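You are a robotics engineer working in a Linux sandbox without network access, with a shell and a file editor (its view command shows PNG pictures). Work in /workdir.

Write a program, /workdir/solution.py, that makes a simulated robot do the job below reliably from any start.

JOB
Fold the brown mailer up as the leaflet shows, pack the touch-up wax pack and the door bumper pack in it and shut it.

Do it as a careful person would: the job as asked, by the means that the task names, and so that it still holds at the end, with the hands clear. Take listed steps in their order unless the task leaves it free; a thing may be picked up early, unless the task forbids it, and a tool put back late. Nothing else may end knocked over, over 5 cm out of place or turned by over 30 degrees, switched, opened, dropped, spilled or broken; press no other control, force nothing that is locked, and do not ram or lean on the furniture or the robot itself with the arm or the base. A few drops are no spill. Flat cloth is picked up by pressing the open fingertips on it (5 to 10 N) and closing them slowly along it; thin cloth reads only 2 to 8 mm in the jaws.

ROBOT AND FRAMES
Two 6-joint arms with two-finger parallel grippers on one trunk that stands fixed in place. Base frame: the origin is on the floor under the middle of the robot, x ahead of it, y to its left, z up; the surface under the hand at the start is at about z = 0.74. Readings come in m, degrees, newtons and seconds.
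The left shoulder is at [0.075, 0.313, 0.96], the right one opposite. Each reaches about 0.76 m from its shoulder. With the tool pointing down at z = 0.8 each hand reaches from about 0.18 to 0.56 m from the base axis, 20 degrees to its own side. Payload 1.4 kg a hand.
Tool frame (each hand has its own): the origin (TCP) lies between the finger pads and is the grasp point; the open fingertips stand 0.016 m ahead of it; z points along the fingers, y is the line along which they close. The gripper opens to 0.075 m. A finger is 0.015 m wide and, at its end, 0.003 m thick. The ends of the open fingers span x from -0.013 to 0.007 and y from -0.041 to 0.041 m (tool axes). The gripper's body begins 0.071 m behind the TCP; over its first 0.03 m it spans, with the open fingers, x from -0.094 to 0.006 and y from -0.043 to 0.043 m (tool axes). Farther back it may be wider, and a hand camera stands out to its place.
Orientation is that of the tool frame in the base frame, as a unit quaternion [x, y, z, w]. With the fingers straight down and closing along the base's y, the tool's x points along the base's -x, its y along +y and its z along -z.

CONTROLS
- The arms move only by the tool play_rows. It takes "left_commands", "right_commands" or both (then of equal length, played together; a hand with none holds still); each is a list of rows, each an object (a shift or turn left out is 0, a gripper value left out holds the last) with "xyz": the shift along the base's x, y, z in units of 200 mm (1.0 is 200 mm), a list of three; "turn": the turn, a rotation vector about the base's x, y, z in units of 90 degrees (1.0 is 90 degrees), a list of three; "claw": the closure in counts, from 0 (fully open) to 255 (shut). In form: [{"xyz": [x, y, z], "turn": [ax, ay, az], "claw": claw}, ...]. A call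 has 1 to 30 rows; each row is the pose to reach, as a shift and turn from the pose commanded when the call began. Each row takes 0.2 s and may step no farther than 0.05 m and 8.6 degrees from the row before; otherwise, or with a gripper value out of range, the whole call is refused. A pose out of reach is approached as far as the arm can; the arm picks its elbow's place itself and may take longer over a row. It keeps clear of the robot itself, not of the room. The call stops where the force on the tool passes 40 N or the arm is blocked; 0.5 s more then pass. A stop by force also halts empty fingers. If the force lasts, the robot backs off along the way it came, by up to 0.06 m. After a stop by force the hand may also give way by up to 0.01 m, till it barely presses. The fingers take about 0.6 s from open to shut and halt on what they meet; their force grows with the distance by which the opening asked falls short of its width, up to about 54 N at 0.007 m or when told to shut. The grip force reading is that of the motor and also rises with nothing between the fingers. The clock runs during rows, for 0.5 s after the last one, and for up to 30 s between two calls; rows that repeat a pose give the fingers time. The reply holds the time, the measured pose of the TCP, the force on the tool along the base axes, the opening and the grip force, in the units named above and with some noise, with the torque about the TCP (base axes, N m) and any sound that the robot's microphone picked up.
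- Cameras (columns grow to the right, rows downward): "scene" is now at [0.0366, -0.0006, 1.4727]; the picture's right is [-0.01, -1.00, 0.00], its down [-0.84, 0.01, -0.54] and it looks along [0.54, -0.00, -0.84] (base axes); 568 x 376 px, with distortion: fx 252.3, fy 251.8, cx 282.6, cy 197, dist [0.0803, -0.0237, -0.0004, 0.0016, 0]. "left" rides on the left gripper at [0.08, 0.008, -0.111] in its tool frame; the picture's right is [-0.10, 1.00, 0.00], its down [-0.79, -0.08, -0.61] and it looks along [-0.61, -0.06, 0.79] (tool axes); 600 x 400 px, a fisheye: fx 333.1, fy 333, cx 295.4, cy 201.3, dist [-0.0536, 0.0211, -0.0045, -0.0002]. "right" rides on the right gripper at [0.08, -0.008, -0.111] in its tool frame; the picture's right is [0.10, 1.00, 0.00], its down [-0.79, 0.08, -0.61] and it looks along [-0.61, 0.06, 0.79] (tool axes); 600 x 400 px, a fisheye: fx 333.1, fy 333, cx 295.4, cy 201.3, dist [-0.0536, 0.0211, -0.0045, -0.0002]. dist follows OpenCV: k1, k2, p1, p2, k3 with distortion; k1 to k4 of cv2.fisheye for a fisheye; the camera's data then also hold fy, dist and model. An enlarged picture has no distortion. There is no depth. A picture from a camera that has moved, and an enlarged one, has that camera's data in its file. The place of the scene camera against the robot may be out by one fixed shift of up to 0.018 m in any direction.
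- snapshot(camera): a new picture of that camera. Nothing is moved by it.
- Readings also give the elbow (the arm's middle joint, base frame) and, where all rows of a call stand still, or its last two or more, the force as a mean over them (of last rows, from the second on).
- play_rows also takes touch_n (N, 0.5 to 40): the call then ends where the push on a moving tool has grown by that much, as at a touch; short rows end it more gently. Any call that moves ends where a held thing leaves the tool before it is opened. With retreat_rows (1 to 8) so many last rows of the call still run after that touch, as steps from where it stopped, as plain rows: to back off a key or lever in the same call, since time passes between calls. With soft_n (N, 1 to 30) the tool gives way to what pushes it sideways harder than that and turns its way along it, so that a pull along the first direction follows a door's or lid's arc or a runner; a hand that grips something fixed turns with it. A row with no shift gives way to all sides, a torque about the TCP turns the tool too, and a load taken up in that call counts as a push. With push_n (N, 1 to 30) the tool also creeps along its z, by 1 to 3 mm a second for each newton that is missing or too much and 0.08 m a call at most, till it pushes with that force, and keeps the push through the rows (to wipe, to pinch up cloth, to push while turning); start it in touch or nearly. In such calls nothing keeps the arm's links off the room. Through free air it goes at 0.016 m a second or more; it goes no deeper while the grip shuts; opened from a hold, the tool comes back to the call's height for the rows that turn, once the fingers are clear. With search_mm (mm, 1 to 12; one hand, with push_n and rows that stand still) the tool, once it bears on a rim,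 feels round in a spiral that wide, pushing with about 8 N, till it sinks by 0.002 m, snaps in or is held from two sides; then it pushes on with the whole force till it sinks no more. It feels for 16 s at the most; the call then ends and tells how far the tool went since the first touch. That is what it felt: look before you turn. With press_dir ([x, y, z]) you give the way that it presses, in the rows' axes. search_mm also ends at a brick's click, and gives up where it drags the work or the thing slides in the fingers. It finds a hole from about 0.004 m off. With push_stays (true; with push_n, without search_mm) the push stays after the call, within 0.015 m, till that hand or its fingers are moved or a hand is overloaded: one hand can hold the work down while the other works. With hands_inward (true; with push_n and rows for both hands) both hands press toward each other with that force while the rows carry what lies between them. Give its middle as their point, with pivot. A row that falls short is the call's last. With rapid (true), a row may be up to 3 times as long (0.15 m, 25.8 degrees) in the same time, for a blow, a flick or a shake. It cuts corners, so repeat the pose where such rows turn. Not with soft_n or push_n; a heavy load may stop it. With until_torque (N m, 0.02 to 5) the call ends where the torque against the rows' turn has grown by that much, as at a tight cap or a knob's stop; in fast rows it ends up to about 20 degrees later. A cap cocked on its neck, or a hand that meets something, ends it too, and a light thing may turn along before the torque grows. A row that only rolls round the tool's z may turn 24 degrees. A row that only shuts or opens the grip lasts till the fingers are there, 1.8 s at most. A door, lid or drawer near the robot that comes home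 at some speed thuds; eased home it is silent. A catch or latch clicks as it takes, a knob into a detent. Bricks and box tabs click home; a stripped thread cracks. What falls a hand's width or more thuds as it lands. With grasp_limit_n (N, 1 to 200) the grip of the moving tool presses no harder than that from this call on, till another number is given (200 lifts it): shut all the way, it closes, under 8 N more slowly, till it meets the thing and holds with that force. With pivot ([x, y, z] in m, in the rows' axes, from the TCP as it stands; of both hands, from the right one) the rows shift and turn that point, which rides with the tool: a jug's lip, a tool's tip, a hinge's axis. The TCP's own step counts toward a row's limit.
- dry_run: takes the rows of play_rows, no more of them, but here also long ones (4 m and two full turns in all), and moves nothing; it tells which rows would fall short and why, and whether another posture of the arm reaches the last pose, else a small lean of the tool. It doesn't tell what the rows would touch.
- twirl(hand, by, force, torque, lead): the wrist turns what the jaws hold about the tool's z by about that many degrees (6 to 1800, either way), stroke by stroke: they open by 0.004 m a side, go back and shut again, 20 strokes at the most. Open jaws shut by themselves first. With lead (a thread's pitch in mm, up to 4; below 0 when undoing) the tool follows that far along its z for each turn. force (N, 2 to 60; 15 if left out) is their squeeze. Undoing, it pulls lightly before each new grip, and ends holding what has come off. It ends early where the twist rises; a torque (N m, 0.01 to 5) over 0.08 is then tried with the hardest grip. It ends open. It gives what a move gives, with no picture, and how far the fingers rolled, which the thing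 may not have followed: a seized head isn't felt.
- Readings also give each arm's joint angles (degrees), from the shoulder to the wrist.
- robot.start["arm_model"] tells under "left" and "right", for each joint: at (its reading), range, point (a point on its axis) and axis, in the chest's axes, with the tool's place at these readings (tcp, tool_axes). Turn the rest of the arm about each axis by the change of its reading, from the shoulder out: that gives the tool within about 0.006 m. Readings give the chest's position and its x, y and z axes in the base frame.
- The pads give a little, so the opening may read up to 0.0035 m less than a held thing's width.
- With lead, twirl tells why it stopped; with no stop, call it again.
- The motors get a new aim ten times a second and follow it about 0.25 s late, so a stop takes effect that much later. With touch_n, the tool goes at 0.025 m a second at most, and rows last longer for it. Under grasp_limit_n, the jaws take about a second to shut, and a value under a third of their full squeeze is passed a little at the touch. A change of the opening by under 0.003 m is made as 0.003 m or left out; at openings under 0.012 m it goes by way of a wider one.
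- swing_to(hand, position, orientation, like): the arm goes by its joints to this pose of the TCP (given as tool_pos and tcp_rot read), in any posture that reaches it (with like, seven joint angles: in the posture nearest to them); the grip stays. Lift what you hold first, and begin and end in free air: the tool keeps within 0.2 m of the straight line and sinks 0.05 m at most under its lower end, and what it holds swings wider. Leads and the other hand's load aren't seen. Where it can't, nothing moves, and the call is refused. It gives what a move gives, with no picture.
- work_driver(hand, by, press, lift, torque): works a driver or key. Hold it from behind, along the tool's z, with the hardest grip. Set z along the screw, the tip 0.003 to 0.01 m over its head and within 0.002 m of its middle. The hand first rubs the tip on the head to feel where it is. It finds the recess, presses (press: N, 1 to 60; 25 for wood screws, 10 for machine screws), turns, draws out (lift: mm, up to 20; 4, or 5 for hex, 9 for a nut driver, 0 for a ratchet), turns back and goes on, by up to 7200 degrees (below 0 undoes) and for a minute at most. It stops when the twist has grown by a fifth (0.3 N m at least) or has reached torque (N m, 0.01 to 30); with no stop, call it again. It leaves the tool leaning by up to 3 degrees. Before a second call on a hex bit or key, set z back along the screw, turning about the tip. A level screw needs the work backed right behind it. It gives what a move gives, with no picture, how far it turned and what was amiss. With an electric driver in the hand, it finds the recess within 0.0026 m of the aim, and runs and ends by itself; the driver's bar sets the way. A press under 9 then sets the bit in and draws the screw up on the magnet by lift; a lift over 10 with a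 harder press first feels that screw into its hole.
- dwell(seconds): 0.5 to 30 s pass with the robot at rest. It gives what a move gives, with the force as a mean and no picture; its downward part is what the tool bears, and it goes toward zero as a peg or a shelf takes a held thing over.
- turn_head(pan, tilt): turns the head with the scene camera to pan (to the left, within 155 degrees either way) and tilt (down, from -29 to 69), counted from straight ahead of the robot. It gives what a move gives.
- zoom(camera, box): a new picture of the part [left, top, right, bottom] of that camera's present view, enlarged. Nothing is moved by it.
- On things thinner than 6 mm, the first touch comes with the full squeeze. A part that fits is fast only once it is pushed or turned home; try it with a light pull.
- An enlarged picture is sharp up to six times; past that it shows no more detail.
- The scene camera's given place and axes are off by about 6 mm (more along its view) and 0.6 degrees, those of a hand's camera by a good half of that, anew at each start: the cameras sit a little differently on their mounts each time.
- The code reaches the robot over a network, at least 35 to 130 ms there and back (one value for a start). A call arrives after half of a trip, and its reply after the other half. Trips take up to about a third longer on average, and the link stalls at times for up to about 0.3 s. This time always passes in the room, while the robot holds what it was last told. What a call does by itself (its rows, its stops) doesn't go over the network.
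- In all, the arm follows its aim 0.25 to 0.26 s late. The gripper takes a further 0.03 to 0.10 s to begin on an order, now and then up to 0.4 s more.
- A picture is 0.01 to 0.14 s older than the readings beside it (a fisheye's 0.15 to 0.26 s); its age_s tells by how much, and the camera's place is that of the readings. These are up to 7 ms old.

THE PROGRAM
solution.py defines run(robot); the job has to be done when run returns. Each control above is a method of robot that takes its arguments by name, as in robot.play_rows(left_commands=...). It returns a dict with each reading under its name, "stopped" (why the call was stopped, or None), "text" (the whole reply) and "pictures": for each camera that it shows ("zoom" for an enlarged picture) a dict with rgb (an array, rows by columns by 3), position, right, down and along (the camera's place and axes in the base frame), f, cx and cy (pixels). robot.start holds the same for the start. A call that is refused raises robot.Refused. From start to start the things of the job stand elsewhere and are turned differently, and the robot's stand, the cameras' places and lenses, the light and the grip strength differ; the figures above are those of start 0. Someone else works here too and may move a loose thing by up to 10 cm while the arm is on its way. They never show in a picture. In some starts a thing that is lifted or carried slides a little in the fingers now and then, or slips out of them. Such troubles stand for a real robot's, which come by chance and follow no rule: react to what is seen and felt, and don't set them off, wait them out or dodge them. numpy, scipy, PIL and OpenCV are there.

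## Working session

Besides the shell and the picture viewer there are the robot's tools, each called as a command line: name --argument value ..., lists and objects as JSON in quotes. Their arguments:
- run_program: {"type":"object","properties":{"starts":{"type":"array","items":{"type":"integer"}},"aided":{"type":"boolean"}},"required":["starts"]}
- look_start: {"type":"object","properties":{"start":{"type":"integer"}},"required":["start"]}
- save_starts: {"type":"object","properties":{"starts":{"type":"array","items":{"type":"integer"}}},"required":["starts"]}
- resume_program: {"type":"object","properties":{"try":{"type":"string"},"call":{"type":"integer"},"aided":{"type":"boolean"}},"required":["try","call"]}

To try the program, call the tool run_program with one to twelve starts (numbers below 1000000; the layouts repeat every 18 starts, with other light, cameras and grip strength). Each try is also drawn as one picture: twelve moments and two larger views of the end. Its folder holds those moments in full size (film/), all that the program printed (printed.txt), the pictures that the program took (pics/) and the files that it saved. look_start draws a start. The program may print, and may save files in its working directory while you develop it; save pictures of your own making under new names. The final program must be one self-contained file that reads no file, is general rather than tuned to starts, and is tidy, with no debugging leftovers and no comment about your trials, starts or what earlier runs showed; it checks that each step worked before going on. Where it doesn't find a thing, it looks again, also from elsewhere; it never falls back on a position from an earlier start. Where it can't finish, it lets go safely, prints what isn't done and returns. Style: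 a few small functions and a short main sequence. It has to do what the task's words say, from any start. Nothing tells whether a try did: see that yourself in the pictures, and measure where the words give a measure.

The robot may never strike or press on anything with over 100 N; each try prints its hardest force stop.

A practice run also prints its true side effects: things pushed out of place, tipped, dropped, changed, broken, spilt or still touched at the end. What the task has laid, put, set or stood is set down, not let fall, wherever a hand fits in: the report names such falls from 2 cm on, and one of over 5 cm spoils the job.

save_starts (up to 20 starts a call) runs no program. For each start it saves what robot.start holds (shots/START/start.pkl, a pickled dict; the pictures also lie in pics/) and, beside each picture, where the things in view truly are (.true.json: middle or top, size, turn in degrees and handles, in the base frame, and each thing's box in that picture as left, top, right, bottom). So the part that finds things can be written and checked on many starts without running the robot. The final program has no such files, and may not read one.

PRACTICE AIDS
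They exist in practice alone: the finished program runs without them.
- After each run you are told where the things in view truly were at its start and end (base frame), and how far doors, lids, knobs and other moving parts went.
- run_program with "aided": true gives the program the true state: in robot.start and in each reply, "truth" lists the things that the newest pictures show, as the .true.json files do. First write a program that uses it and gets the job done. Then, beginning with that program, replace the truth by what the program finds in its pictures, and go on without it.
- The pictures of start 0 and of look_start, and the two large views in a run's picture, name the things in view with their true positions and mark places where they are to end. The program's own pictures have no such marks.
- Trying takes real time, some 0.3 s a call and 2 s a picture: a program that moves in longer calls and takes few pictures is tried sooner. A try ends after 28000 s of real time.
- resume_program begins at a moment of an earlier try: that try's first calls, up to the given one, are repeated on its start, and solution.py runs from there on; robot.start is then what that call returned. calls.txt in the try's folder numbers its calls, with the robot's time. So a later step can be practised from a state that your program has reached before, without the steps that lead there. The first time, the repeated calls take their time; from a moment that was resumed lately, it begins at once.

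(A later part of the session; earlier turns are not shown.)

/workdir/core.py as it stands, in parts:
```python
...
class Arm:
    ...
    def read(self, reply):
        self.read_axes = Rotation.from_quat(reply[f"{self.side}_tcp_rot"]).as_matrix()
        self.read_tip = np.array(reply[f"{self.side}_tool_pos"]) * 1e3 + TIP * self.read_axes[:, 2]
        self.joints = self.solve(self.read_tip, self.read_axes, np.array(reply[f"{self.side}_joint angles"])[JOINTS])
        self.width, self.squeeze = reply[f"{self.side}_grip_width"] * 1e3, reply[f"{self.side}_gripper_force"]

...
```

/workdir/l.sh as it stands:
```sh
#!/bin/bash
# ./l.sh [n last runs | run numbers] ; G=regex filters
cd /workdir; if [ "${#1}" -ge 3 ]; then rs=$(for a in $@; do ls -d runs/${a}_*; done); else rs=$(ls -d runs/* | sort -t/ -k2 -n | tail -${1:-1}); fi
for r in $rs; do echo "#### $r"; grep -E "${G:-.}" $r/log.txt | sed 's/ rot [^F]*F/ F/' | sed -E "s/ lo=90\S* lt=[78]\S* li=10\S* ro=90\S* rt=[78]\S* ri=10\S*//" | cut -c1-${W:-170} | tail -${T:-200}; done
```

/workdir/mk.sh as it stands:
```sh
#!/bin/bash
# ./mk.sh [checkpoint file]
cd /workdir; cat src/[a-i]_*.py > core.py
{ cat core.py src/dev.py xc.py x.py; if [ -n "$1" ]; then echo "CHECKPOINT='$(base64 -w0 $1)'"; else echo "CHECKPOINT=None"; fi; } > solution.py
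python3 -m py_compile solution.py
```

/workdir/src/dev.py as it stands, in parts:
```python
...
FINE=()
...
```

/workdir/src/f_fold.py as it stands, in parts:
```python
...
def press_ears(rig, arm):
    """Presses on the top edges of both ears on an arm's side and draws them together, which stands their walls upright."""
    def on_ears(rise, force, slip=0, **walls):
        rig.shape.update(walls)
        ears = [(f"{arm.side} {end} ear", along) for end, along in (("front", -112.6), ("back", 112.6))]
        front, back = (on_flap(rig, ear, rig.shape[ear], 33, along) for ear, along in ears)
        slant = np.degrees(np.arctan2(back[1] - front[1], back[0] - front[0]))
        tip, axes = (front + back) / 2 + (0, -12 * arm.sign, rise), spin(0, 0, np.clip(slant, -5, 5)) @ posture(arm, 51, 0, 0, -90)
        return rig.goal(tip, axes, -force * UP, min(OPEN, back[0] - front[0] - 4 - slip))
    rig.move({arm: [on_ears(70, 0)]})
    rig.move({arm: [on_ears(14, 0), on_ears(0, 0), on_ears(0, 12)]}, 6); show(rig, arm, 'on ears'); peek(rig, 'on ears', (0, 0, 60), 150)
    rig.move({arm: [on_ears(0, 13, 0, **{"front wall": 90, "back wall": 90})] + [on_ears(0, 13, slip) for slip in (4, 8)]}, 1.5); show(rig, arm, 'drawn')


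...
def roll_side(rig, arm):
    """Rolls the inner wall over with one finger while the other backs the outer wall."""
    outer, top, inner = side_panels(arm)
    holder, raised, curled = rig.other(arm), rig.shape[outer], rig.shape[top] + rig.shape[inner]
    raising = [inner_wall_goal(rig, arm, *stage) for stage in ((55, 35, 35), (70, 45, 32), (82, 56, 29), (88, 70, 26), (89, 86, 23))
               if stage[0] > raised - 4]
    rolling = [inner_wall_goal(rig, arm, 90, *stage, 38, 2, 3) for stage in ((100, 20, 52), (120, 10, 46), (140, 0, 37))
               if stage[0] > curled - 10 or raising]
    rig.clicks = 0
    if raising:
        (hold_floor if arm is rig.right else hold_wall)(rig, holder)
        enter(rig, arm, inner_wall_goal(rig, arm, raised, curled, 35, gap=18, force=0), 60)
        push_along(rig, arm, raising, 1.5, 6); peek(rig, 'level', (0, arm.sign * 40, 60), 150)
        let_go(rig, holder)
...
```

```bash
cd /workdir && G='==|SV|TROUBLE|GAVE|DONE|Error|play_rows' T=60 W=150 ./l.sh 087 | awk '/####/{print; n=0; next} {print}' | grep -vE '== [0-9]+_(slide|lift|bend|crack|clear)' | cut -c1-150 | head -170
```

```text
#### runs/087_start0
49 SV 435 90 -43  ag 0.18
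60 SV 363 21 -8 d(+1 -1 +0.3) ag 0.17
65 SV 354 4 -2 d(+1 -1 +0.5) ag 0.16
91 SV 353 4 -2 d(+1 -1 +0.7) B=39. rw=28/32 ag 0.22
111 SV 353 4 -2 d(+1 -1 +0.6) B=82. lfe=0. lbe=0. rbe=0. L=1. rw=33. ag 0.18
116 SV 400 2 -8 d(+0 -1 -0.1) B=79. lfe=0. lbe=0. rbe=0. L=-1. rw=33. ag 0.19
131 SV 390 -7 0 d(+1 -1 +0.7) F=20/24 B=80. lfe=0. lbe=0. rbe=0. rw=11. ag 0.20
136 SV 411 -1 -3 d(+1 -0 +0.8) F=21/24 B=79. lfe=0. lbe=0. rbe=0. L=-2. rw=11. ag 0.20
158 SV 421 -6 2 d(+0 -1 +0.6) F=81. B=78. lfe=0. rfe=0. lbe=0. rbe=0. L=-1. rw=10. ag 0.15
== 158_carry_box
165 SV 408 -1 -3 d(+1 -1 +0.6) F=81. B=75. lfe=0. rfe=0. lbe=0. rbe=0. L=-2. rw=10. ag 0.17
== 165_fold_ears_r
197 SV 408 -1 -3 d(+1 -1 +0.8) F=76. B=73. lfe=0. rfe=86. lbe=0. rbe=85. L=-2. rw=10. ag 0.19
== 197_fold_ears_l
229 SV 408 -1 -3 d(+1 -1 +0.6) F=75. B=72. lfe=90. rfe=86. lbe=86. rbe=85. L=-2. rw=10. ag 0.19
== 229_raise_side_r
253 SV 408 -1 -3 d(+1 -1 +0.7) F=75. B=72. lfe=89. rfe=86. lbe=86. rbe=86. ro=45. rt=14/10 ri=0/8 L=-2. rw=10. ag 0.18
== 253_roll_side_r
275 play_rows None ['heard: click, click']
280 SV 409 2 -2 d(+0 -1 +0.4) F=89. B=90. lfe=90/86 rfe=86/90 lbe=84. rbe=86/90 ro=90. rt=78. ri=102/99 L=-1. rw=10. ag 0.18
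== 280_raise_side_l
304 SV 410 2 -2 d(+0 -1 +0.6) F=89. B=90. lfe=89. rfe=86/90 lbe=86. rbe=86/90 lo=44. lt=19/13 li=0/7 ro=90. rt=78. ri=102/98 L=-1. rw=10. ag 0.21
== 304_roll_side_l
318 play_rows stopped in row 5 (left hand): the held thing left the tool; the commanded pose is now the measured one ['stopped in row 5 (left hand): t
326 play_rows None ['heard: click, click']
330 SV 411 -3 -3 d(+0 -1 +0.1) F=89. B=89. lfe=89. rfe=86/90 lbe=86/90 rbe=86/90 rw=11. ag 0.19
== 330_carry_box
337 SV 389 -1 -0 d(+1 -1 +0.5) F=89. B=90. lfe=89. rfe=86/90 lbe=86/90 rbe=86/90 rw=10. ag 0.18
== 337_stow_pack_t
354 SV 389 -1 -0 d(+1 -1 +0.6) F=89. B=90. lfe=89. rfe=86/90 lbe=86/90 rbe=86/90 L=-1. rw=10. ag 0.18
== 355_stow_pack_d
372 SV 389 -1 -0 d(+1 -1 +0.5) F=90. B=90. lfe=89. rfe=86/90 lbe=86/90 rbe=86/90 rw=10. ag 0.19
== 373_fold_wing_l
393 SV 389 -1 -0 d(+1 -1 +0.6) F=90. B=89. lfe=89. rfe=86/90 lbe=86/90 rbe=86/90 lw=92. rw=9. ag 0.19
== 393_fold_wing_r
413 SV 389 -1 -0 d(-0 -1 +0.6) F=90. B=89. lfe=89. rfe=86/90 lbe=86/90 rbe=86/90 lw=92. rw=89. ag 0.18
== 413_fold_tuck_r
423 SV 390 2 -1 d(-0 -1 +0.0) F=90. B=89. lfe=89. rfe=86/90 lbe=86/90 rbe=86/90 lw=92. rw=89. T=46 ag 0.17
== 423_carry_box
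430 SV 378 8 14 d(-1 -1 +0.1) F=90. B=89. lfe=89. rfe=86/90 lbe=86/90 rbe=86/90 L=-1. lw=92. rw=89. T=46 ag 0.16
== 430_shut_lid
449 SV 372 4 14 d(-2 -3 -0.0) F=92. B=89. lfe=89. rfe=86/90 lbe=86/90 rbe=86/90 L=88/91 lw=92. rw=89. T=88 ag 0.17
DONE
#### runs/087_start1
49 SV 362 32 -49  ag 0.15
63 SV 362 32 -49 d(+0 +0 -0.0) ag 0.15
74 SV 332 11 -7 d(+1 -0 +0.2) ag 0.14
79 SV 329 3 -2 d(-0 +0 +0.2) ag 0.15
104 SV 329 2 -2 d(+0 +1 +0.1) B=40. rw=30. ag 0.20
123 SV 328 2 -2 d(-0 -0 +0.2) B=81. lfe=0. lbe=0. rbe=0. L=0. rw=32. ag 0.17
129 SV 398 1 -8 d(-1 +0 +0.6) B=77. lfe=0. rbe=0. rw=32. ag 0.17
144 SV 387 -10 1 d(-0 +0 -0.0) F=22/26 B=77 lfe=0. rw=11. ag 0.18
149 SV 411 -2 -3 d(+0 +0 +0.6) F=22/25 B=77. lfe=0. rbe=0. L=-1. rw=11. ag 0.17
171 SV 421 -6 2 d(+0 +1 +0.0) F=81. B=77 lfe=0. rfe=0. L=-2 rw=10. ag 0.13
== 171_carry_box
178 SV 407 -1 -3 d(+0 +1 +0.1) F=81. B=75. lfe=0. rfe=0. rbe=0. L=-2. rw=10. ag 0.17
== 178_fold_ears_r
210 SV 407 -2 -3 d(-0 +0 +0.2) F=77. B=72. lfe=0. rfe=87. rbe=86. L=-2. rw=10. ag 0.18
== 210_fold_ears_l
242 SV 406 -1 -3 d(-0 -0 -0.0) F=75. B=71. lfe=89. rfe=87. lbe=88 rbe=86. L=-2. rw=10. ag 0.18
== 242_raise_side_r
266 SV 407 -1 -3 d(-0 -0 +0.1) F=75. B=71. lfe=89. rfe=87. lbe=89 rbe=86. ro=46. rt=12. ri=0/8 L=-3. rw=10. ag 0.17
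== 266_roll_side_r
283 play_rows stopped in row 6 (right hand): the held thing left the tool; the commanded pose is now the measured one ['stopped in row 6 (right hand):
345 SV 407 -1 -3 d(-1 -2 -0.9) F=75/83 B=71 lfe=89/79 rfe=87. lbe=89 rbe=86 ro=46/90 rt=12/73 ri=0/106 L=-3 rw=10. ag 0.00 0.01
GAVE UP the mailer's shape can't be made out
#### runs/087_start8
49 SV 450 -98 -30  ag 0.24
63 SV 450 -98 -30 d(-0 -0 -0.0) ag 0.24
74 SV 381 -15 -7 d(-0 -0 +0.2) ag 0.24
79 SV 361 -3 -2 d(-1 -0 +0.2) ag 0.25
105 SV 360 -3 -0 d(-1 +0 -0.2) B=37. rw=31. ag 0.27
125 SV 355 -5 -2 d(-1 -0 +0.3) B=81. lbe=0. rbe=0. L=1. rw=32. ag 0.26
130 SV 402 -0 -8 d(-0 +0 +0.2) B=78. lbe=0. rbe=0. L=0. rw=32. ag 0.25
145 SV 394 -7 2 d(-0 -0 +0.2) B=80. lfe=0. rfe=0. lbe=0. rbe=0. rt=0. ri=0. L=-1. rw=10. ag 0.26
150 SV 407 -0 -8 d(-1 -0 -0.1) B=79. lfe=0. rfe=0. lbe=0. rbe=0. L=-1. rw=11. ag 0.25
165 SV 396 -7 -2 d(-1 +0 -0.3) F=9. B=75. rfe=0. lbe=0. rbe=0. L=-1. rw=12/9 ag 0.25
170 SV 407 -1 -8 d(-0 +0 -0.3) F=8. B=75. rfe=0. lbe=0. rbe=0. L=-1. rw=12/9 ag 0.25
185 SV 400 -5 -2 d(-1 -0 +0.3) F=16. B=76. lfe=0. rfe=0. lbe=0. L=-1. rw=13/9 ag 0.24
190 SV 408 -1 -9 d(-1 -0 +0.4) F=15. B=76. lfe=0. rfe=0. rw=12/9 ag 0.25
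205 SV 398 -10 -0 d(-1 -0 -0.5) F=21. B=78. lfe=0. rfe=0. lbe=0. L=-1. rw=12/8 ag 0.25
210 SV 411 -2 -3 d(-0 +0 -0.4) F=21. B=77. lfe=0. rfe=0. lbe=0. L=-2. rw=12/8 ag 0.25
233 SV 423 -7 2 d(-0 -1 +0.0) F=80. B=77. lfe=0. rfe=0. lbe=0. L=-2. rw=11/8 ag 0.23
== 233_carry_box
240 SV 408 -3 -3 d(-0 -0 -0.1) F=80. B=75. lfe=0. rfe=0. lbe=0. L=-2. rw=12/8 ag 0.23
== 240_fold_ears_r
272 SV 408 -3 -3 d(-1 -1 +0.3) F=76. B=72. lfe=0. rfe=87. lbe=0. rbe=87. L=-2. rw=12/8 ag 0.26
== 272_fold_ears_l
304 SV 407 -3 -3 d(-0 -0 +0.2) F=74. B=71. lfe=93/88 rfe=87. lbe=86. rbe=87. L=-3. rw=12/8 ag 0.24
== 304_raise_side_r
328 SV 407 -3 -3 d(-0 -0 +0.2) F=74. B=71. lfe=94/88 rfe=87. lbe=86. rbe=87. ro=46. rt=14/10 ri=0/7 L=-2. rw=12/8 ag 0.24
== 328_roll_side_r
345 play_rows stopped in row 6 (right hand): the held thing left the tool; the commanded pose is now the measured one ['stopped in row 6 (right hand):
368 play_rows None ['heard: click, click']
370 play_rows None ["right hand out of reach, approached as far as the arm can: row 7 (row 7: the arm would meet the robot's body; short by 0.017 m an
TROUBLE a move was cut short (out of reach)
371 play_rows None ["right hand out of reach, approached as far as the arm can: row 1 (row 1: the arm would meet the robot's body; short by 0.025 m an
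372 play_rows None ["right hand out of reach, approached as far as the arm can: row 1 (row 1: the arm would meet the robot's body; short by 0.025 m an
373 play_rows None ["right hand out of reach, approached as far as the arm can: row 1 (row 1: the arm would meet the robot's body; short by 0.025 m an
375 play_rows None ["right hand out of reach, approached as far as the arm can: row 1 (row 1: the arm would meet the robot's body; short by 0.021 m an
376 play_rows None ["right hand out of reach, approached as far as the arm can: row 1 (row 1: the arm would meet the robot's body; short by 0.019 m an
377 play_rows None ["right hand out of reach, approached as far as the arm can: row 1 (row 1: the arm would meet the robot's body; short by 0.014 m an
377 SV 407 -3 -3 d(-0 -0 +0.2) F=74. B=71. lfe=94/88 rfe=87. lbe=86. rbe=87. ro=46. rt=14/10 ri=0/7 L=-2. rw=12/8 ag 
GAVE UP the hands can't be drawn aside
379 play_rows None ["right hand out of reach, approached as far as the arm can: row 1 (row 1: the arm would meet the robot's body; short by 0.026 m an
380 play_rows None ["right hand out of reach, approached as far as the arm can: row 1 (row 1: the arm would meet the robot's body; short by 0.025 m an
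381 play_rows None ["right hand out of reach, approached as far as the arm can: row 1 (row 1: the arm would meet the robot's body; short by 0.025 m an
#### runs/087_start9
51 SV 265 44 -19  ag 0.10 0.10
70 SV 265 44 -19 d(+0 +0 -0.0) ag 0.09 0.10
78 SV 296 4 -1 d(-0 -0 +0.4) ag 0.15
103 SV 297 4 -0 d(+0 -0 -0.0) B=43/39 lfe=0. L=1/8 rw=31. ag 0.20
122 SV 296 3 0 d(+0 -0 +0.3) B=84/81 lfe=0. lbe=0. rbe=0. L=4/9 rw=32. ag 0.15
128 SV 399 3 -7 d(-0 +0 -0.0) B=79. lfe=0. lbe=0. rbe=0. L=4/8 rw=32. ag 0.17
143 SV 382 -5 3 d(-0 +0 -0.1) F=23. B=77. lfe=0. lbe=0. rbe=0. rt=0. L=2. rw=13/10 ag 0.19
148 SV 413 0 -2 d(-1 +1 +0.2) F=21. B=76. lfe=0. lbe=0. rbe=0. L=1. rw=13. ag 0.20
171 SV 421 -4 2 d(-1 +0 +0.6) F=83. B=77. lfe=0. rfe=0. lbe=0. rbe=0. L=0. rw=12. ag 0.17
== 171_carry_box
178 SV 410 0 -3 d(+0 +0 +0.2) F=83. B=75. lfe=0. rfe=0. lbe=0. rbe=0. L=-0. rw=13. ag 0.18
== 178_fold_ears_r
210 SV 410 -0 -3 d(-0 +1 +0.4) F=78. B=71. lfe=0. rfe=87. lbe=0. rbe=96/86 L=-1. rw=12. ag 0.18
== 210_fold_ears_l
242 SV 410 0 -3 d(-0 +0 +0.0) F=77. B=70. lfe=89. rfe=87. lbe=88. rbe=96/86 L=-1. rw=12. ag 0.16
== 242_raise_side_r
266 SV 409 0 -3 d(-1 +0 +0.0) F=77. B=70. lfe=89. rfe=87. lbe=88. rbe=96/86 ro=46. rt=15. ri=0/6 L=-1. rw=12. ag 0.17
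== 266_roll_side_r
342 SV 410 3 -3 d(-1 +0 +0.2) F=78/82 B=80. lfe=89. rfe=87. lbe=87. rbe=96/86 ro=54. rt=57/38 ri=51/71 L=0. rw=12. ag 0.15
== 342_roll_side_r
389 SV 409 40 -6 d(-1 +0 +0.4) F=84. B=81. lfe=87. rfe=87. lbe=88. rbe=96 ro=56/24 rt=57/21 ri=1/71 L=-1. rw=12. ag -0.03 0.16
== 389_carry_box
396 SV 411 2 -2 d(-0 +0 +0.9) F=83. B=77. lfe=86. rfe=87. lbe=88. rbe=96/78 ro=53/23 rt=57/21 ri=1/70 L=-2. rw=12. ag 0.15
== 396_roll_side_r
473 SV 412 8 -3 d(-0 +0 +0.0) F=84. B=81. lfe=86/80 rfe=86. lbe=87/83 rbe=97/86 ro=89/12 rt=70/12 ri=109/56 L=-1. rw=13. ag 0.18
== 473_roll_side_r
546 SV 415 10 -1 d(-0 -0 -0.1) F=84. B=81. lfe=86/72 rfe=86. lbe=87/75 rbe=99/86 ro=43/13 rt=54/21 ri=50/77 L=-1. rw=13. ag 0.17
GAVE UP the right tabs stays unfolded
```

View /workdir/runs/087_start0/film.png

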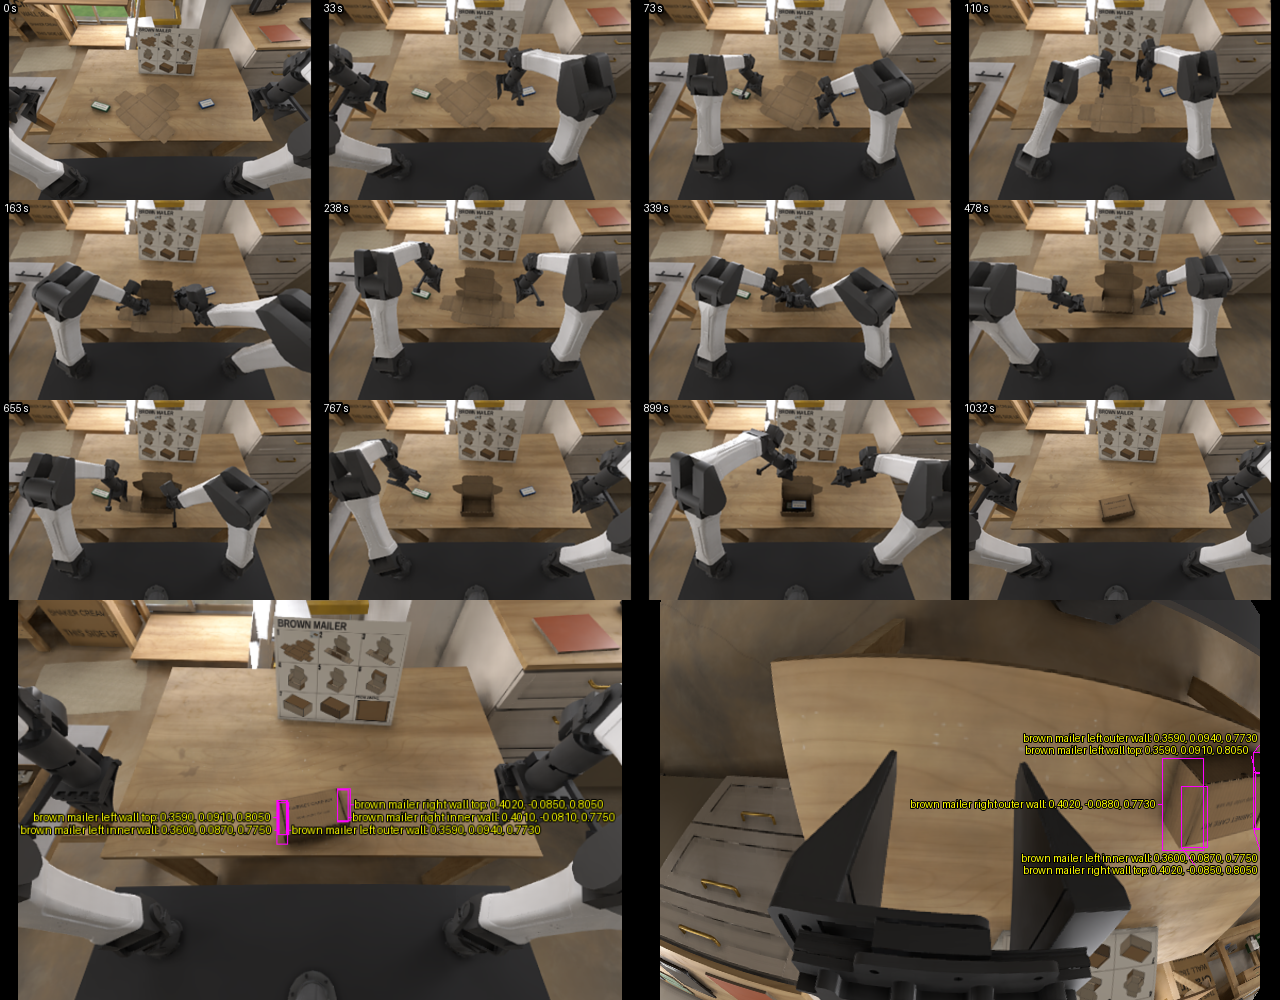

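```bash
cd /workdir; for s in 0 1 8 9; do echo "## $s"; awk '/== .*roll_side_r/{c++} c==1' runs/087_start$s/log.txt | grep -E 'ears|drawn|leaning|upright|rock|click' | sed 's/ rot [^F]*F/ F/' | cut -c1-110 | head -26; done; awk '/== .*roll_side_l/{c++} c==1' runs/087_start0/log.txt | grep -E 'ears|drawn|leaning|upright|rock|click' | sed 's/ rot [^F]*F/ F/' | cut -c1-110 | head -12
```

```text
## 0
266 on ears l tip 0.5 81.3 65.8 err -1.4 1.8 1.3 F -2 -0 15 w 74.1
267 drawn l tip 0.4 81.4 57.3 err 0.4 1.9 -0.1 F 2 2 16 w 34.8
269 leaning r tip -2.8 -82.6 39.8 err 0.2 4.0 0.9 F -3 -3 1 w 30.6
271 upright g17 r tip 1.6 -89.2 42.2 err 4.6 0.8 3.2 F 2 3 -1 w 8.8
272 rock 10 g17 r tip 0.4 -89.9 41.2 err 3.4 0.1 -2.0 F -1 1 3 w 8.8
273 rock 20 g17 r tip -1.1 -91.5 38.5 err 1.9 -1.5 -3.7 F -5 0 17 w 9.0
274 rock 20 g19 r tip -1.9 -91.4 36.1 err 1.1 -1.4 -3.4 F 1 0 18 w 9.2
275 play_rows None ['heard: click, click']
275 rock 20 g18 r tip -1.4 -91.4 34.4 err 1.6 -1.4 -2.7 F -7 -1 18 w 9.2
317 leaning l tip -2.6 83.2 39.5 err 0.4 -3.4 0.6 F -5 6 2 w 30.1
320 upright g24 l tip 1.0 86.8 42.8 err 4.0 -3.2 3.8 F 3 -3 -0 w 8.8
321 rock 10 g25 l tip -0.7 87.2 41.2 err 2.3 -2.8 -2.6 F 0 -2 3 w 8.8
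322 rock 20 g25 l tip -3.2 87.8 38.1 err -0.2 -2.2 -4.1 F -2 -2 17 w 8.8
323 rock 20 g26 l tip -3.3 87.5 36.6 err -0.3 -2.5 -2.5 F -1 -0 18 w 8.8
324 rock 20 g26 l tip -3.2 88.0 35.0 err -0.2 -2.0 -2.6 F -6 -1 20 w 9.0
325 rock 20 g26 l tip -3.0 87.3 34.1 err -0.0 -2.7 -1.9 F 1 -1 17 w 9.0
326 play_rows None ['heard: click, click']
326 rock 20 g26 l tip -3.0 87.9 32.3 err 0.0 -2.1 -2.8 F -7 -1 17 w 9.0
## 1
279 on ears l tip 1.4 79.5 66.0 err -0.8 0.7 1.5 F -1 0 16 w 74.7
280 drawn l tip 0.4 80.2 57.8 err 0.4 1.3 0.4 F -1 -0 16 w 34.5
282 leaning r tip -2.1 -80.8 40.2 err 0.9 5.8 1.4 F -2 -2 3 w 33.3
285 upright g26 r tip 1.4 -89.0 42.9 err 4.4 1.0 3.9 F 3 2 -1 w 8.7
286 rock 10 g26 r tip 0.5 -89.7 41.8 err 3.5 0.3 -2.1 F -2 -3 3 w 8.7
287 rock 20 g26 r tip -1.2 -90.9 39.5 err 1.8 -0.9 -3.3 F -4 -3 17 w 8.7
288 rock 20 g26 r tip -1.2 -92.3 37.9 err 1.8 -2.3 -2.6 F -1 1 19 w 8.7
289 rock 20 g26 r tip -1.0 -90.8 37.1 err 2.0 -0.8 -1.9 F -7 -0 20 w 9.0
290 rock 20 g27 r tip -1.0 -90.2 35.9 err 2.0 -0.2 -2.2 F -1 0 19 w 9.0
291 rock 20 g27 r tip -0.6 -90.5 34.4 err 2.4 -0.5 -2.5 F -7 -1 19 w 9.0
292 rock 22 g27 r tip -0.4 -89.4 33.8 err 2.6 0.6 -1.6 F 0 -0 19 w 9.0
293 rock 22 g27 r tip -0.7 -91.0 31.6 err 2.3 -1.0 -3.2 F -7 -1 20 w 9.0
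294 rock 22 g28 r tip -0.5 -91.4 29.8 err 2.5 -1.4 -2.8 F -1 -0 20 w 9.0
295 rock 22 g28 r tip -0.4 -91.0 28.6 err 2.6 -1.0 -2.1 F -7 -0 18 w 9.0
297 leaning r tip -3.6 -85.1 38.0 err -0.6 1.5 -0.8 F -2 -4 1 w 33.0
299 upright g29 r tip -4.0 -89.2 37.0 err -1.0 0.8 -2.0 F 2 4 -2 w 8.7
300 rock 10 g29 r tip -5.3 -90.0 34.5 err -2.3 -0.0 -3.6 F 0 1 9 w 8.7
301 rock 20 g29 r tip -6.6 -90.9 32.5 err -3.6 -0.9 -3.0 F -4 1 21 w 8.7
302 rock 20 g29 r tip -5.7 -90.6 31.4 err -2.7 -0.6 -2.1 F -3 -0 22 w 8.7
303 rock 20 g30 r tip -5.8 -90.5 30.1 err -2.8 -0.5 -2.3 F -7 -0 20 w 8.7
304 rock 20 g30 r tip -5.4 -90.9 28.7 err -2.4 -0.9 -2.5 F -3 0 21 w 8.7
305 rock 20 g29 r tip -5.6 -90.7 27.1 err -2.6 -0.7 -2.6 F -7 -1 20 w 8.7
306 rock 22 g30 r tip -4.7 -91.0 25.6 err -1.7 -1.0 -2.5 F -2 0 22 w 9.0
307 rock 22 g30 r tip -5.5 -91.1 24.0 err -2.5 -1.1 -2.7 F -7 0 22 w 9.0
308 rock 22 g30 r tip -3.8 -90.6 23.1 err -0.8 -0.6 -1.8 F -3 -2 22 w 8.7
309 rock 22 g31 r tip -5.1 -91.0 21.0 err -2.1 -1.0 -3.1 F -8 -2 22 w 9.0
## 8
341 on ears l tip 0.2 80.3 66.7 err -1.6 1.9 2.0 F -4 -1 16 w 74.7
342 drawn l tip 0.8 78.8 58.2 err 0.8 0.4 0.8 F 1 1 15 w 34.7
344 leaning r tip -3.2 -82.7 39.3 err -0.2 3.9 0.5 F -2 -5 2 w 31.6
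347 upright g31 r tip 0.7 -89.9 41.8 err 3.7 0.1 2.8 F 2 3 0 w 8.7
348 rock 10 g31 r tip -0.8 -89.6 40.4 err 2.2 0.4 -2.4 F 1 2 2 w 8.7
349 rock 20 g30 r tip -2.9 -90.3 38.1 err 0.1 -0.3 -3.2 F -4 -1 20 w 8.7
350 rock 20 g32 r tip -2.0 -89.3 37.2 err 1.0 0.7 -1.9 F -2 0 20 w 8.7
351 rock 20 g32 r tip -2.7 -90.5 36.1 err 0.3 -0.5 -2.2 F -6 -2 19 w 8.7
352 rock 20 g32 r tip -2.5 -89.4 35.0 err 0.5 0.6 -2.1 F 0 0 18 w 8.7
353 rock 20 g32 r tip -2.4 -90.7 33.8 err 0.6 -0.7 -2.2 F -8 -2 20 w 8.7
354 rock 22 g31 r tip -2.7 -89.5 32.5 err 0.3 0.5 -2.3 F -0 -0 19 w 8.7
355 rock 22 g32 r tip -2.0 -90.4 31.7 err 1.0 -0.4 -1.9 F -7 0 22 w 8.7
356 rock 22 g32 r tip -2.2 -89.6 30.3 err 0.8 0.4 -2.4 F -0 -0 20 w 8.7
357 rock 22 g32 r tip -2.2 -90.4 29.3 err 0.8 -0.4 -2.0 F -8 -1 19 w 8.7
359 leaning r tip -3.1 -88.0 38.5 err -0.1 -1.4 -0.3 F -2 -4 1 w 32.9
361 upright g26 r tip -3.4 -89.9 36.4 err -0.4 0.1 -2.6 F 3 4 -2 w 8.7
362 rock 10 g26 r tip -5.0 -90.1 33.5 err -2.0 -0.1 -3.9 F -1 2 10 w 8.7
363 rock 20 g27 r tip -6.8 -90.5 31.3 err -3.8 -0.5 -3.2 F -6 -2 23 w 8.7
364 rock 20 g27 r tip -5.5 -90.0 30.4 err -2.5 -0.0 -1.9 F -3 -0 22 w 9.0
365 rock 20 g27 r tip -6.4 -90.3 28.7 err -3.4 -0.3 -2.7 F -9 -2 20 w 9.0
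366 rock 20 g27 r tip -4.9 -90.0 27.4 err -1.9 0.0 -2.3 F -3 0 23 w 9.0
367 rock 20 g28 r tip -5.9 -90.5 25.7 err -2.9 -0.5 -2.7 F -8 -1 20 w 9.0
368 play_rows None ['heard: click, click']
368 rock 22 g27 r tip -4.5 -90.0 24.3 err -1.5 0.0 -2.4 F -3 -0 20 w 9.0
GAVE UP the hands can't be drawn aside
## 9
279 on ears l tip 3.0 79.2 65.0 err -0.9 0.2 0.7 F 0 0 15 w 74.8
280 drawn l tip 1.8 79.9 57.7 err 1.8 0.9 0.3 F -0 0 15 w 34.2
282 leaning r tip 0.7 -82.1 40.0 err 3.7 4.5 1.2 F -2 -3 2 w 30.8
284 upright g30 r tip 2.3 -89.9 41.5 err 5.3 0.1 2.5 F 1 2 -0 w 8.4
285 rock 10 g30 r tip 1.9 -90.9 40.9 err 4.9 -0.9 -1.6 F -0 0 2 w 8.4
286 rock 20 g29 r tip 1.0 -92.6 40.0 err 4.0 -2.6 -2.0 F -2 -1 15 w 8.4
287 rock 20 g30 r tip 1.0 -92.2 40.2 err 4.0 -2.2 -0.8 F 2 -0 16 w 8.4
288 rock 20 g30 r tip 1.0 -92.5 37.8 err 4.0 -2.5 -3.3 F -8 -2 17 w 8.4
289 rock 20 g30 r tip 1.3 -92.4 38.1 err 4.3 -2.4 -0.7 F -2 -3 21 w 8.4
290 rock 20 g30 r tip 1.4 -92.3 36.0 err 4.4 -2.3 -3.1 F -8 -1 18 w 8.4
291 rock 22 g31 r tip 0.9 -93.6 35.9 err 3.9 -3.6 -1.2 F -2 -2 23 w 8.4
292 rock 22 g30 r tip 1.7 -92.7 34.2 err 4.7 -2.7 -2.7 F -7 -3 18 w 8.4
293 rock 22 g31 r tip 0.6 -93.3 33.5 err 3.6 -3.3 -1.7 F -1 -2 22 w 8.7
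294 rock 22 g30 r tip 1.8 -92.9 32.3 err 4.8 -2.9 -2.2 F -8 -2 20 w 8.7
296 leaning r tip 0.7 -83.3 41.5 err 3.7 3.3 2.7 F 0 -1 2 w 31.9
298 upright g18 r tip 1.6 -90.5 42.7 err 4.6 -0.5 3.7 F 2 3 -0 w 8.7
299 rock 10 g17 r tip 1.2 -91.0 42.3 err 4.2 -1.0 -1.5 F 0 1 4 w 8.7
300 rock 20 g17 r tip 0.8 -92.4 41.4 err 3.8 -2.4 -1.9 F -2 -0 15 w 8.7
301 rock 20 g18 r tip 0.5 -92.3 41.1 err 3.5 -2.3 -1.3 F 0 -1 17 w 8.7
302 rock 20 g18 r tip 0.5 -92.2 37.9 err 3.5 -2.2 -4.2 F -7 -1 19 w 8.7
303 rock 20 g18 r tip 1.1 -93.4 37.7 err 4.1 -3.4 -1.2 F -3 -2 18 w 8.7
304 rock 20 g18 r tip 1.0 -92.1 34.7 err 4.0 -2.1 -3.9 F -7 -1 17 w 8.7
305 rock 22 g19 r tip 0.4 -93.7 33.4 err 3.4 -3.7 -2.3 F -1 -1 20 w 8.7
306 rock 22 g19 r tip 1.8 -92.8 31.0 err 4.8 -2.8 -3.4 F -7 -2 19 w 8.7
307 rock 22 g19 r tip 1.5 -92.9 30.1 err 4.5 -2.9 -1.9 F -2 -2 21 w 9.0
308 rock 22 g18 r tip 2.1 -92.5 27.2 err 5.1 -2.5 -3.9 F -7 -1 18 w 8.7
317 leaning l tip -2.6 83.2 39.5 err 0.4 -3.4 0.6 F -5 6 2 w 30.1
320 upright g24 l tip 1.0 86.8 42.8 err 4.0 -3.2 3.8 F 3 -3 -0 w 8.8
321 rock 10 g25 l tip -0.7 87.2 41.2 err 2.3 -2.8 -2.6 F 0 -2 3 w 8.8
322 rock 20 g25 l tip -3.2 87.8 38.1 err -0.2 -2.2 -4.1 F -2 -2 17 w 8.8
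323 rock 20 g26 l tip -3.3 87.5 36.6 err -0.3 -2.5 -2.5 F -1 -0 18 w 8.8
324 rock 20 g26 l tip -3.2 88.0 35.0 err -0.2 -2.0 -2.6 F -6 -1 20 w 9.0
325 rock 20 g26 l tip -3.0 87.3 34.1 err -0.0 -2.7 -1.9 F 1 -1 17 w 9.0
326 play_rows None ['heard: click, click']
326 rock 20 g26 l tip -3.0 87.9 32.3 err 0.0 -2.1 -2.8 F -7 -1 17 w 9.0
```

```bash
cd /workdir && ls runs/087_start1/ck_* runs/087_start9/ck_* | tail -22 | tr '\n' ' '; cat > x.py <<'E'
STOP='none'; PEEK=True; FINE=('F','B','rt','ri','ro')
_click=click_tabs
def click_tabs(rig,arm):
    _click(rig,arm); raise SystemExit
experiment=whole
E
./mk.sh runs/087_start9/ck_266_roll_side_r.pkl
```

```text
runs/087_start1/ck_171_carry_box.pkl runs/087_start1/ck_178_fold_ears_r.pkl runs/087_start1/ck_210_fold_ears_l.pkl runs/087_start1/ck_242_raise_side_r.pkl runs/087_start1/ck_266_roll_side_r.pkl runs/087_start9/ck_056_clear_pack_d.pkl runs/087_start9/ck_073_slide.pkl runs/087_start9/ck_078_lift_lid.pkl runs/087_start9/ck_103_bend_back_wall.pkl runs/087_start9/ck_122_slide.pkl runs/087_start9/ck_128_crack_front_wall.pkl runs/087_start9/ck_143_slide.pkl runs/087_start9/ck_148_bend_front_wall.pkl runs/087_start9/ck_171_carry_box.pkl runs/087_start9/ck_178_fold_ears_r.pkl runs/087_start9/ck_210_fold_ears_l.pkl runs/087_start9/ck_242_raise_side_r.pkl runs/087_start9/ck_266_roll_side_r.pkl runs/087_start9/ck_342_roll_side_r.pkl runs/087_start9/ck_389_carry_box.pkl runs/087_start9/ck_396_roll_side_r.pkl runs/087_start9/ck_473_roll_side_r.pkl 
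```

resume_program --try "087_start9" --call 266 --aided true

```text
start 9: the program ran to its end; ended at 653 s after 44 calls; force stops 0; side effects: care box right side is still touched; care box right inner is still touched; care box left front ear is still touched; care box left back ear is still touched; picture: runs/088_start9/film.png
truly, at the start (base frame, m): brown mailer middle [0.27, 0.034, 0.741], turned -112.0 degrees; touch-up wax pack middle [0.375, 0.379, 0.749], turned -15.0 degrees; brown mailer inside top [0.274, 0.033, 0.743], turned -112.0 degrees; door bumper pack middle [0.352, -0.286, 0.749], turned 44.0 degrees; brown mailer right back ear middle [0.307, -0.105, 0.741], turned to 0.0 degrees (shut 90.0, open 0.0); brown mailer back wall middle [0.352, 0.001, 0.741], turned to -0.0 degrees (shut 90.0, open 0.0); brown mailer right lid wing middle [0.392, -0.13, 0.741], turned to 0.0 degrees (shut 90.0, open 0.0); brown mailer right outer wall middle [0.223, -0.082, 0.741], turned to -0.0 degrees (shut 90.0, open 0.0); brown mailer right wall top middle [0.21, -0.114, 0.741], turned to 0.0 degrees (shut 90.0, open 0.0); brown mailer lid middle [0.432, -0.032, 0.741], turned to -0.0 degrees (shut 90.0, open 0.0); brown mailer left outer wall middle [0.318, 0.15, 0.741], turned to -0.0 degrees (shut 90.0, open 0.0); brown mailer right inner wall middle [0.197, -0.146, 0.741], turned to 0.0 degrees (shut 90.0, open 0.0); brown mailer left wall top middle [0.331, 0.182, 0.741], turned to 0.0 degrees (shut 90.0, open 0.0); brown mailer left front ear middle [0.234, 0.173, 0.741], turned to -0.0 degrees (shut 90.0, open 0.0); brown mailer left inner wall middle [0.344, 0.214, 0.741], turned to 0.0 degrees (shut 90.0, open 0.0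); brown mailer left back ear middle [0.394, 0.108, 0.741], turned to 0.0 degrees (shut 90.0, open 0.0)
truly, at the end (base frame, m): brown mailer middle [0.414, -0.016, 0.741], turned -96.0 degrees; touch-up wax pack middle [0.375, 0.379, 0.749], turned -15.0 degrees; brown mailer inside top [0.418, -0.016, 0.743], turned -96.0 degrees; door bumper pack middle [0.401, -0.387, 0.749], turned 44.0 degrees; brown mailer right inner wall middle [0.405, -0.102, 0.777], turned to 118.0 degrees (shut 90.0, open 0.0); brown mailer right outer wall middle [0.404, -0.108, 0.773], turned to 90.4 degrees (shut 90.0, open 0.0); brown mailer right wall top middle [0.405, -0.105, 0.806], turned to 61.6 degrees (shut 90.0, open 0.0); brown mailer right front ear middle [0.368, -0.101, 0.775], turned to 90.0 degrees (shut 90.0, open 0.0); brown mailer right back ear middle [0.438, -0.108, 0.773], turned to 89.9 degrees (shut 90.0, open 0.0); brown mailer left back ear middle [0.457, 0.073, 0.773], turned to 85.0 degrees (shut 90.0, open 0.0); brown mailer left front ear middle [0.388, 0.079, 0.775], turned to 87.2 degrees (shut 90.0, open 0.0); brown mailer left outer wall middle [0.427, 0.109, 0.742], turned to 0.2 degrees (shut 90.0, open 0.0); brown mailer left lid wing middle [0.487, 0.083, 0.86], turned to 0.1 degrees (shut 90.0, open 0.0); brown mailer left wall top middle [0.431, 0.143, 0.742], turned to 0.2 degrees (shut 90.0, open 0.0); brown mailer right lid wing middle [0.461, -0.126, 0.86], turned to 9.9 degrees (shut 90.0, open 0.0); brown mailer front wall middle [0.353, -0.009, 0.772], turned to 81.3 degrees (shut 90.0, open 0.0)
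truly, parts that move: brown mailer right back ear turns from 90 (shut) to 0 (open) degrees: 0 at the start, -5.8 to 145.5 on the way, 89.9 at the end; brown mailer back wall turns from 90 (shut) to 0 (open) degrees: -0 at the start, -0 to 138.6 on the way, 70.5 at the end; brown mailer right lid wing turns from 90 (shut) to 0 (open) degrees: 0 at the start, 0 to 59.1 on the way, 9.9 at the end; brown mailer right outer wall turns from 90 (shut) to 0 (open) degrees: -0 at the start, -1.1 to 96.3 on the way, 90.4 at the end; brown mailer right wall top turns from 90 (shut) to 0 (open) degrees: 0 at the start, -0.1 to 68.7 on the way, 61.6 at the end; brown mailer lid turns from 90 (shut) to 0 (open) degrees: -0 at the start, -4.6 to 17.2 on the way, 2.3 at the end; brown mailer left outer wall turns from 90 (shut) to 0 (open) degrees: -0 at the start, -0 to 2.4 on the way, 0.2 at the end; brown mailer right inner wall turns from 90 (shut) to 0 (open) degrees: 0 at the start, 0 to 119.8 on the way, 118 at the end
```

```bash
cd /workdir; G='TRUE|rock|upright|drawn' W=150 ./l.sh
```

```text
#### runs/088_start9
277 level TRUE 413 -17 -6  F=76.8 B=70.2 lfe=88 rfe=121 lbe=87 rbe=114 ro=95.9 rt=59.1 ri=24.6 L=2 rw=10
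281 on ears TRUE 414 -16 -6  F=73.3 B=70.5 lfe=88 rfe=114 lbe=88 rbe=115 ro=96.3 rt=59.0 ri=22.6 L=3 rw=10
282 drawn l tip 1.2 79.3 57.3 err 1.2 0.3 -0.1 F -1 0 15 w 34.2
283 ears TRUE 414 -16 -6  F=79.9 B=90.0 lfe=88 rfe=95 lbe=86 rbe=93 ro=90.5 rt=67.1 ri=21.2 L=1 rw=10
286  TRUE 414 -16 -6  F=80.1 B=90.0 lfe=88 rfe=93 lbe=86 rbe=90 ro=90.3 rt=66.0 ri=89.9 L=1 rw=10
289 upright g19 r tip 1.5 -90.0 40.8 err 4.5 -0.0 1.8 F 2 2 0 w 8.7
290  TRUE 414 -15 -6  F=81.1 B=86.5 lfe=87 rfe=90 lbe=85 rbe=90 ro=90.4 rt=59.7 ri=119.8 L=1 rw=10
291 rock 10 g19 r tip 1.2 -91.1 40.2 err 4.2 -1.1 -1.6 F 1 3 5 w 8.7
292  TRUE 414 -15 -6  F=81.1 B=86.5 lfe=87 rfe=90 lbe=85 rbe=90 ro=90.4 rt=59.7 ri=119.8 L=1 rw=10
293 rock 20 g19 r tip 0.8 -92.6 39.6 err 3.8 -2.6 -1.6 F -1 1 17 w 8.7
294  TRUE 414 -15 -6  F=81.1 B=86.5 lfe=87 rfe=90 lbe=85 rbe=90 ro=90.4 rt=60.0 ri=119.6 L=1 rw=10
295 rock 20 g19 r tip 0.2 -92.0 39.5 err 3.2 -2.0 -1.1 F 1 0 17 w 8.7
296  TRUE 414 -16 -6  F=81.2 B=86.5 lfe=87 rfe=90 lbe=85 rbe=90 ro=90.4 rt=60.4 ri=119.2 L=1 rw=10
297 rock 20 g19 r tip 0.4 -92.1 36.8 err 3.4 -2.1 -3.7 F -7 -2 18 w 8.7
298  TRUE 414 -16 -6  F=81.2 B=86.5 lfe=87 rfe=90 lbe=85 rbe=90 ro=90.4 rt=60.8 ri=118.8 L=1 rw=10
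299 rock 20 g19 r tip 0.7 -92.1 36.8 err 3.7 -2.1 -1.0 F -1 -1 19 w 8.7
300  TRUE 414 -16 -6  F=81.2 B=86.5 lfe=87 rfe=90 lbe=85 rbe=90 ro=90.4 rt=60.8 ri=118.8 L=1 rw=10
301 rock 20 g19 r tip 0.7 -92.0 33.8 err 3.7 -2.0 -4.0 F -6 -1 17 w 8.7
302  TRUE 414 -16 -6  F=81.2 B=86.5 lfe=87 rfe=90 lbe=85 rbe=90 ro=90.4 rt=61.0 ri=118.6 L=1 rw=10
303 rock 22 g20 r tip 0.8 -92.7 33.6 err 3.8 -2.7 -1.2 F -2 -1 22 w 8.7
304  TRUE 414 -16 -6  F=81.2 B=86.5 lfe=87 rfe=90 lbe=85 rbe=90 ro=90.4 rt=61.0 ri=118.6 L=1 rw=10
305 rock 22 g20 r tip 1.1 -92.4 30.8 err 4.1 -2.4 -3.8 F -8 -3 20 w 8.7
306  TRUE 414 -16 -6  F=81.3 B=86.5 lfe=87 rfe=90 lbe=85 rbe=90 ro=90.4 rt=61.4 ri=118.3 L=1 rw=10
307 rock 22 g20 r tip 0.9 -93.1 30.2 err 3.9 -3.1 -1.6 F -3 -1 22 w 8.7
308  TRUE 414 -16 -6  F=81.3 B=86.5 lfe=87 rfe=90 lbe=85 rbe=90 ro=90.4 rt=61.4 ri=118.2 L=1 rw=10
309 rock 22 g20 r tip 1.3 -92.5 28.0 err 4.3 -2.5 -3.3 F -7 -1 19 w 8.7
310  TRUE 414 -16 -6  F=81.3 B=86.5 lfe=87 rfe=90 lbe=85 rbe=90 ro=90.4 rt=61.6 ri=118.0 L=1 rw=10
```

```bash
cd /workdir && grep -E ' f[0-9]' runs/088_start9/log.txt | sed 's/ rot [^F]*F/ F/'; python3 - <<'E'
def sub(f,a,b,c=1):
    s=open(f).read(); assert a in s,(f,a); open(f,'w').write(s.replace(a,b,c))
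f='src/f_fold.py'
sub(f,"((55, 35, 35), (70, 45, 32), (82, 56, 29), (88, 70, 26), (89, 86, 23))\n               if stage[0] > raised - 4]","((55, 35, 35), (69, 45, 32), (78, 58, 29), (81, 75, 26), (81, 93, 23))\n               if stage[0] > raised - 4]")
sub(f,"on_ears(0, 0), on_ears(0, 12)]","on_ears(0, 0), on_ears(0, 18)]")
sub(f,"""[on_ears(0, 13, 0, **{"front wall": 90, "back wall": 90})] + [on_ears(0, 13, slip) for slip in (4, 8)]""","""[on_ears(0, 19, 0, **{"front wall": 90, "back wall": 90})] + [on_ears(0, 19, slip) for slip in (4, 8)]""")
E
cat > x.py <<'E'
STOP='none'; PEEK=True; FINE=('F','B','rt','ri','ro')
_click=click_tabs
def click_tabs(rig,arm):
    _click(rig,arm); raise SystemExit
experiment=whole
E
./mk.sh runs/087_start9/ck_266_roll_side_r.pkl
```

```text
272 f0.8 r tip -3.1 -155.6 84.6 err -0.1 3.9 1.2 F -1 -2 -3 w 60.5
273 f1.2 r tip -3.2 -125.8 91.0 err -0.2 -0.0 0.7 F -2 -3 -1 w 60.5
274 f1.5 r tip -3.0 -100.3 83.8 err -0.0 -2.5 -2.0 F -3 -3 1 w 60.5
275 f1.7 r tip -3.2 -87.4 72.7 err -0.2 -5.5 -3.0 F -2 -4 3 w 60.5
276 f1.5 r tip -2.7 -83.2 62.8 err 0.3 -6.4 -2.2 F -4 -4 5 w 60.5
```

resume_program --try "087_start9" --call 266 --aided true

```text
start 9: the program ran to its end; ended at 654 s after 44 calls; force stops 0; side effects: care box right side is still touched; care box right inner is still touched; care box left front ear is still touched; care box left back ear is still touched; picture: runs/089_start9/film.png
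truly, at the start (base frame, m): brown mailer middle [0.27, 0.034, 0.741], turned -112.0 degrees; touch-up wax pack middle [0.375, 0.379, 0.749], turned -15.0 degrees; brown mailer inside top [0.274, 0.033, 0.743], turned -112.0 degrees; door bumper pack middle [0.352, -0.286, 0.749], turned 44.0 degrees; brown mailer right back ear middle [0.307, -0.105, 0.741], turned to 0.0 degrees (shut 90.0, open 0.0); brown mailer back wall middle [0.352, 0.001, 0.741], turned to -0.0 degrees (shut 90.0, open 0.0); brown mailer right lid wing middle [0.392, -0.13, 0.741], turned to 0.0 degrees (shut 90.0, open 0.0); brown mailer right outer wall middle [0.223, -0.082, 0.741], turned to -0.0 degrees (shut 90.0, open 0.0); brown mailer right wall top middle [0.21, -0.114, 0.741], turned to 0.0 degrees (shut 90.0, open 0.0); brown mailer lid middle [0.432, -0.032, 0.741], turned to -0.0 degrees (shut 90.0, open 0.0); brown mailer left outer wall middle [0.318, 0.15, 0.741], turned to -0.0 degrees (shut 90.0, open 0.0); brown mailer right inner wall middle [0.197, -0.146, 0.741], turned to 0.0 degrees (shut 90.0, open 0.0); brown mailer left wall top middle [0.331, 0.182, 0.741], turned to 0.0 degrees (shut 90.0, open 0.0); brown mailer left front ear middle [0.234, 0.173, 0.741], turned to -0.0 degrees (shut 90.0, open 0.0); brown mailer left inner wall middle [0.344, 0.214, 0.741], turned to 0.0 degrees (shut 90.0, open 0.0); brown mailer left back ear middle [0.394, 0.108, 0.741], turned to 0.0 degrees (shut 90.0, open 0.0)
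truly, at the end (base frame, m): brown mailer middle [0.414, -0.016, 0.741], turned -96.0 degrees; touch-up wax pack middle [0.375, 0.379, 0.749], turned -15.0 degrees; brown mailer inside top [0.418, -0.016, 0.743], turned -96.0 degrees; door bumper pack middle [0.401, -0.387, 0.749], turned 44.0 degrees; brown mailer right inner wall middle [0.406, -0.102, 0.776], turned to 109.0 degrees (shut 90.0, open 0.0); brown mailer right outer wall middle [0.405, -0.108, 0.773], turned to 90.3 degrees (shut 90.0, open 0.0); brown mailer right wall top middle [0.405, -0.105, 0.806], turned to 71.1 degrees (shut 90.0, open 0.0); brown mailer right front ear middle [0.371, -0.102, 0.774], turned to 89.9 degrees (shut 90.0, open 0.0); brown mailer right back ear middle [0.436, -0.108, 0.771], turned to 89.9 degrees (shut 90.0, open 0.0); brown mailer left back ear middle [0.454, 0.072, 0.771], turned to 86.2 degrees (shut 90.0, open 0.0); brown mailer left front ear middle [0.39, 0.078, 0.774], turned to 87.2 degrees (shut 90.0, open 0.0); brown mailer left lid wing middle [0.478, 0.083, 0.86], turned to 0.1 degrees (shut 90.0, open 0.0); brown mailer left outer wall middle [0.427, 0.109, 0.742], turned to 0.3 degrees (shut 90.0, open 0.0); brown mailer right lid wing middle [0.452, -0.125, 0.86], turned to 10.1 degrees (shut 90.0, open 0.0); brown mailer left wall top middle [0.431, 0.143, 0.742], turned to 0.2 degrees (shut 90.0, open 0.0); brown mailer front wall middle [0.356, -0.01, 0.773], turned to 85.1 degrees (shut 90.0, open 0.0)
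truly, parts that move: brown mailer right back ear turns from 90 (shut) to 0 (open) degrees: 0 at the start, 0 to 110 on the way, 89.9 at the end; brown mailer back wall turns from 90 (shut) to 0 (open) degrees: -0 at the start, -0 to 90.6 on the way, 90.6 at the end; brown mailer right lid wing turns from 90 (shut) to 0 (open) degrees: 0 at the start, 0 to 10.1 on the way, 10.1 at the end; brown mailer right outer wall turns from 90 (shut) to 0 (open) degrees: -0 at the start, -0 to 94.2 on the way, 90.3 at the end; brown mailer right wall top turns from 90 (shut) to 0 (open) degrees: 0 at the start, 0 to 97 on the way, 71.1 at the end; brown mailer lid turns from 90 (shut) to 0 (open) degrees: -0 at the start, -0 to 2.4 on the way, 2.3 at the end; brown mailer left outer wall turns from 90 (shut) to 0 (open) degrees: -0 at the start, -0 to 0.3 on the way, 0.3 at the end; brown mailer right inner wall turns from 90 (shut) to 0 (open) degrees: 0 at the start, 0 to 112.6 on the way, 109 at the end
```

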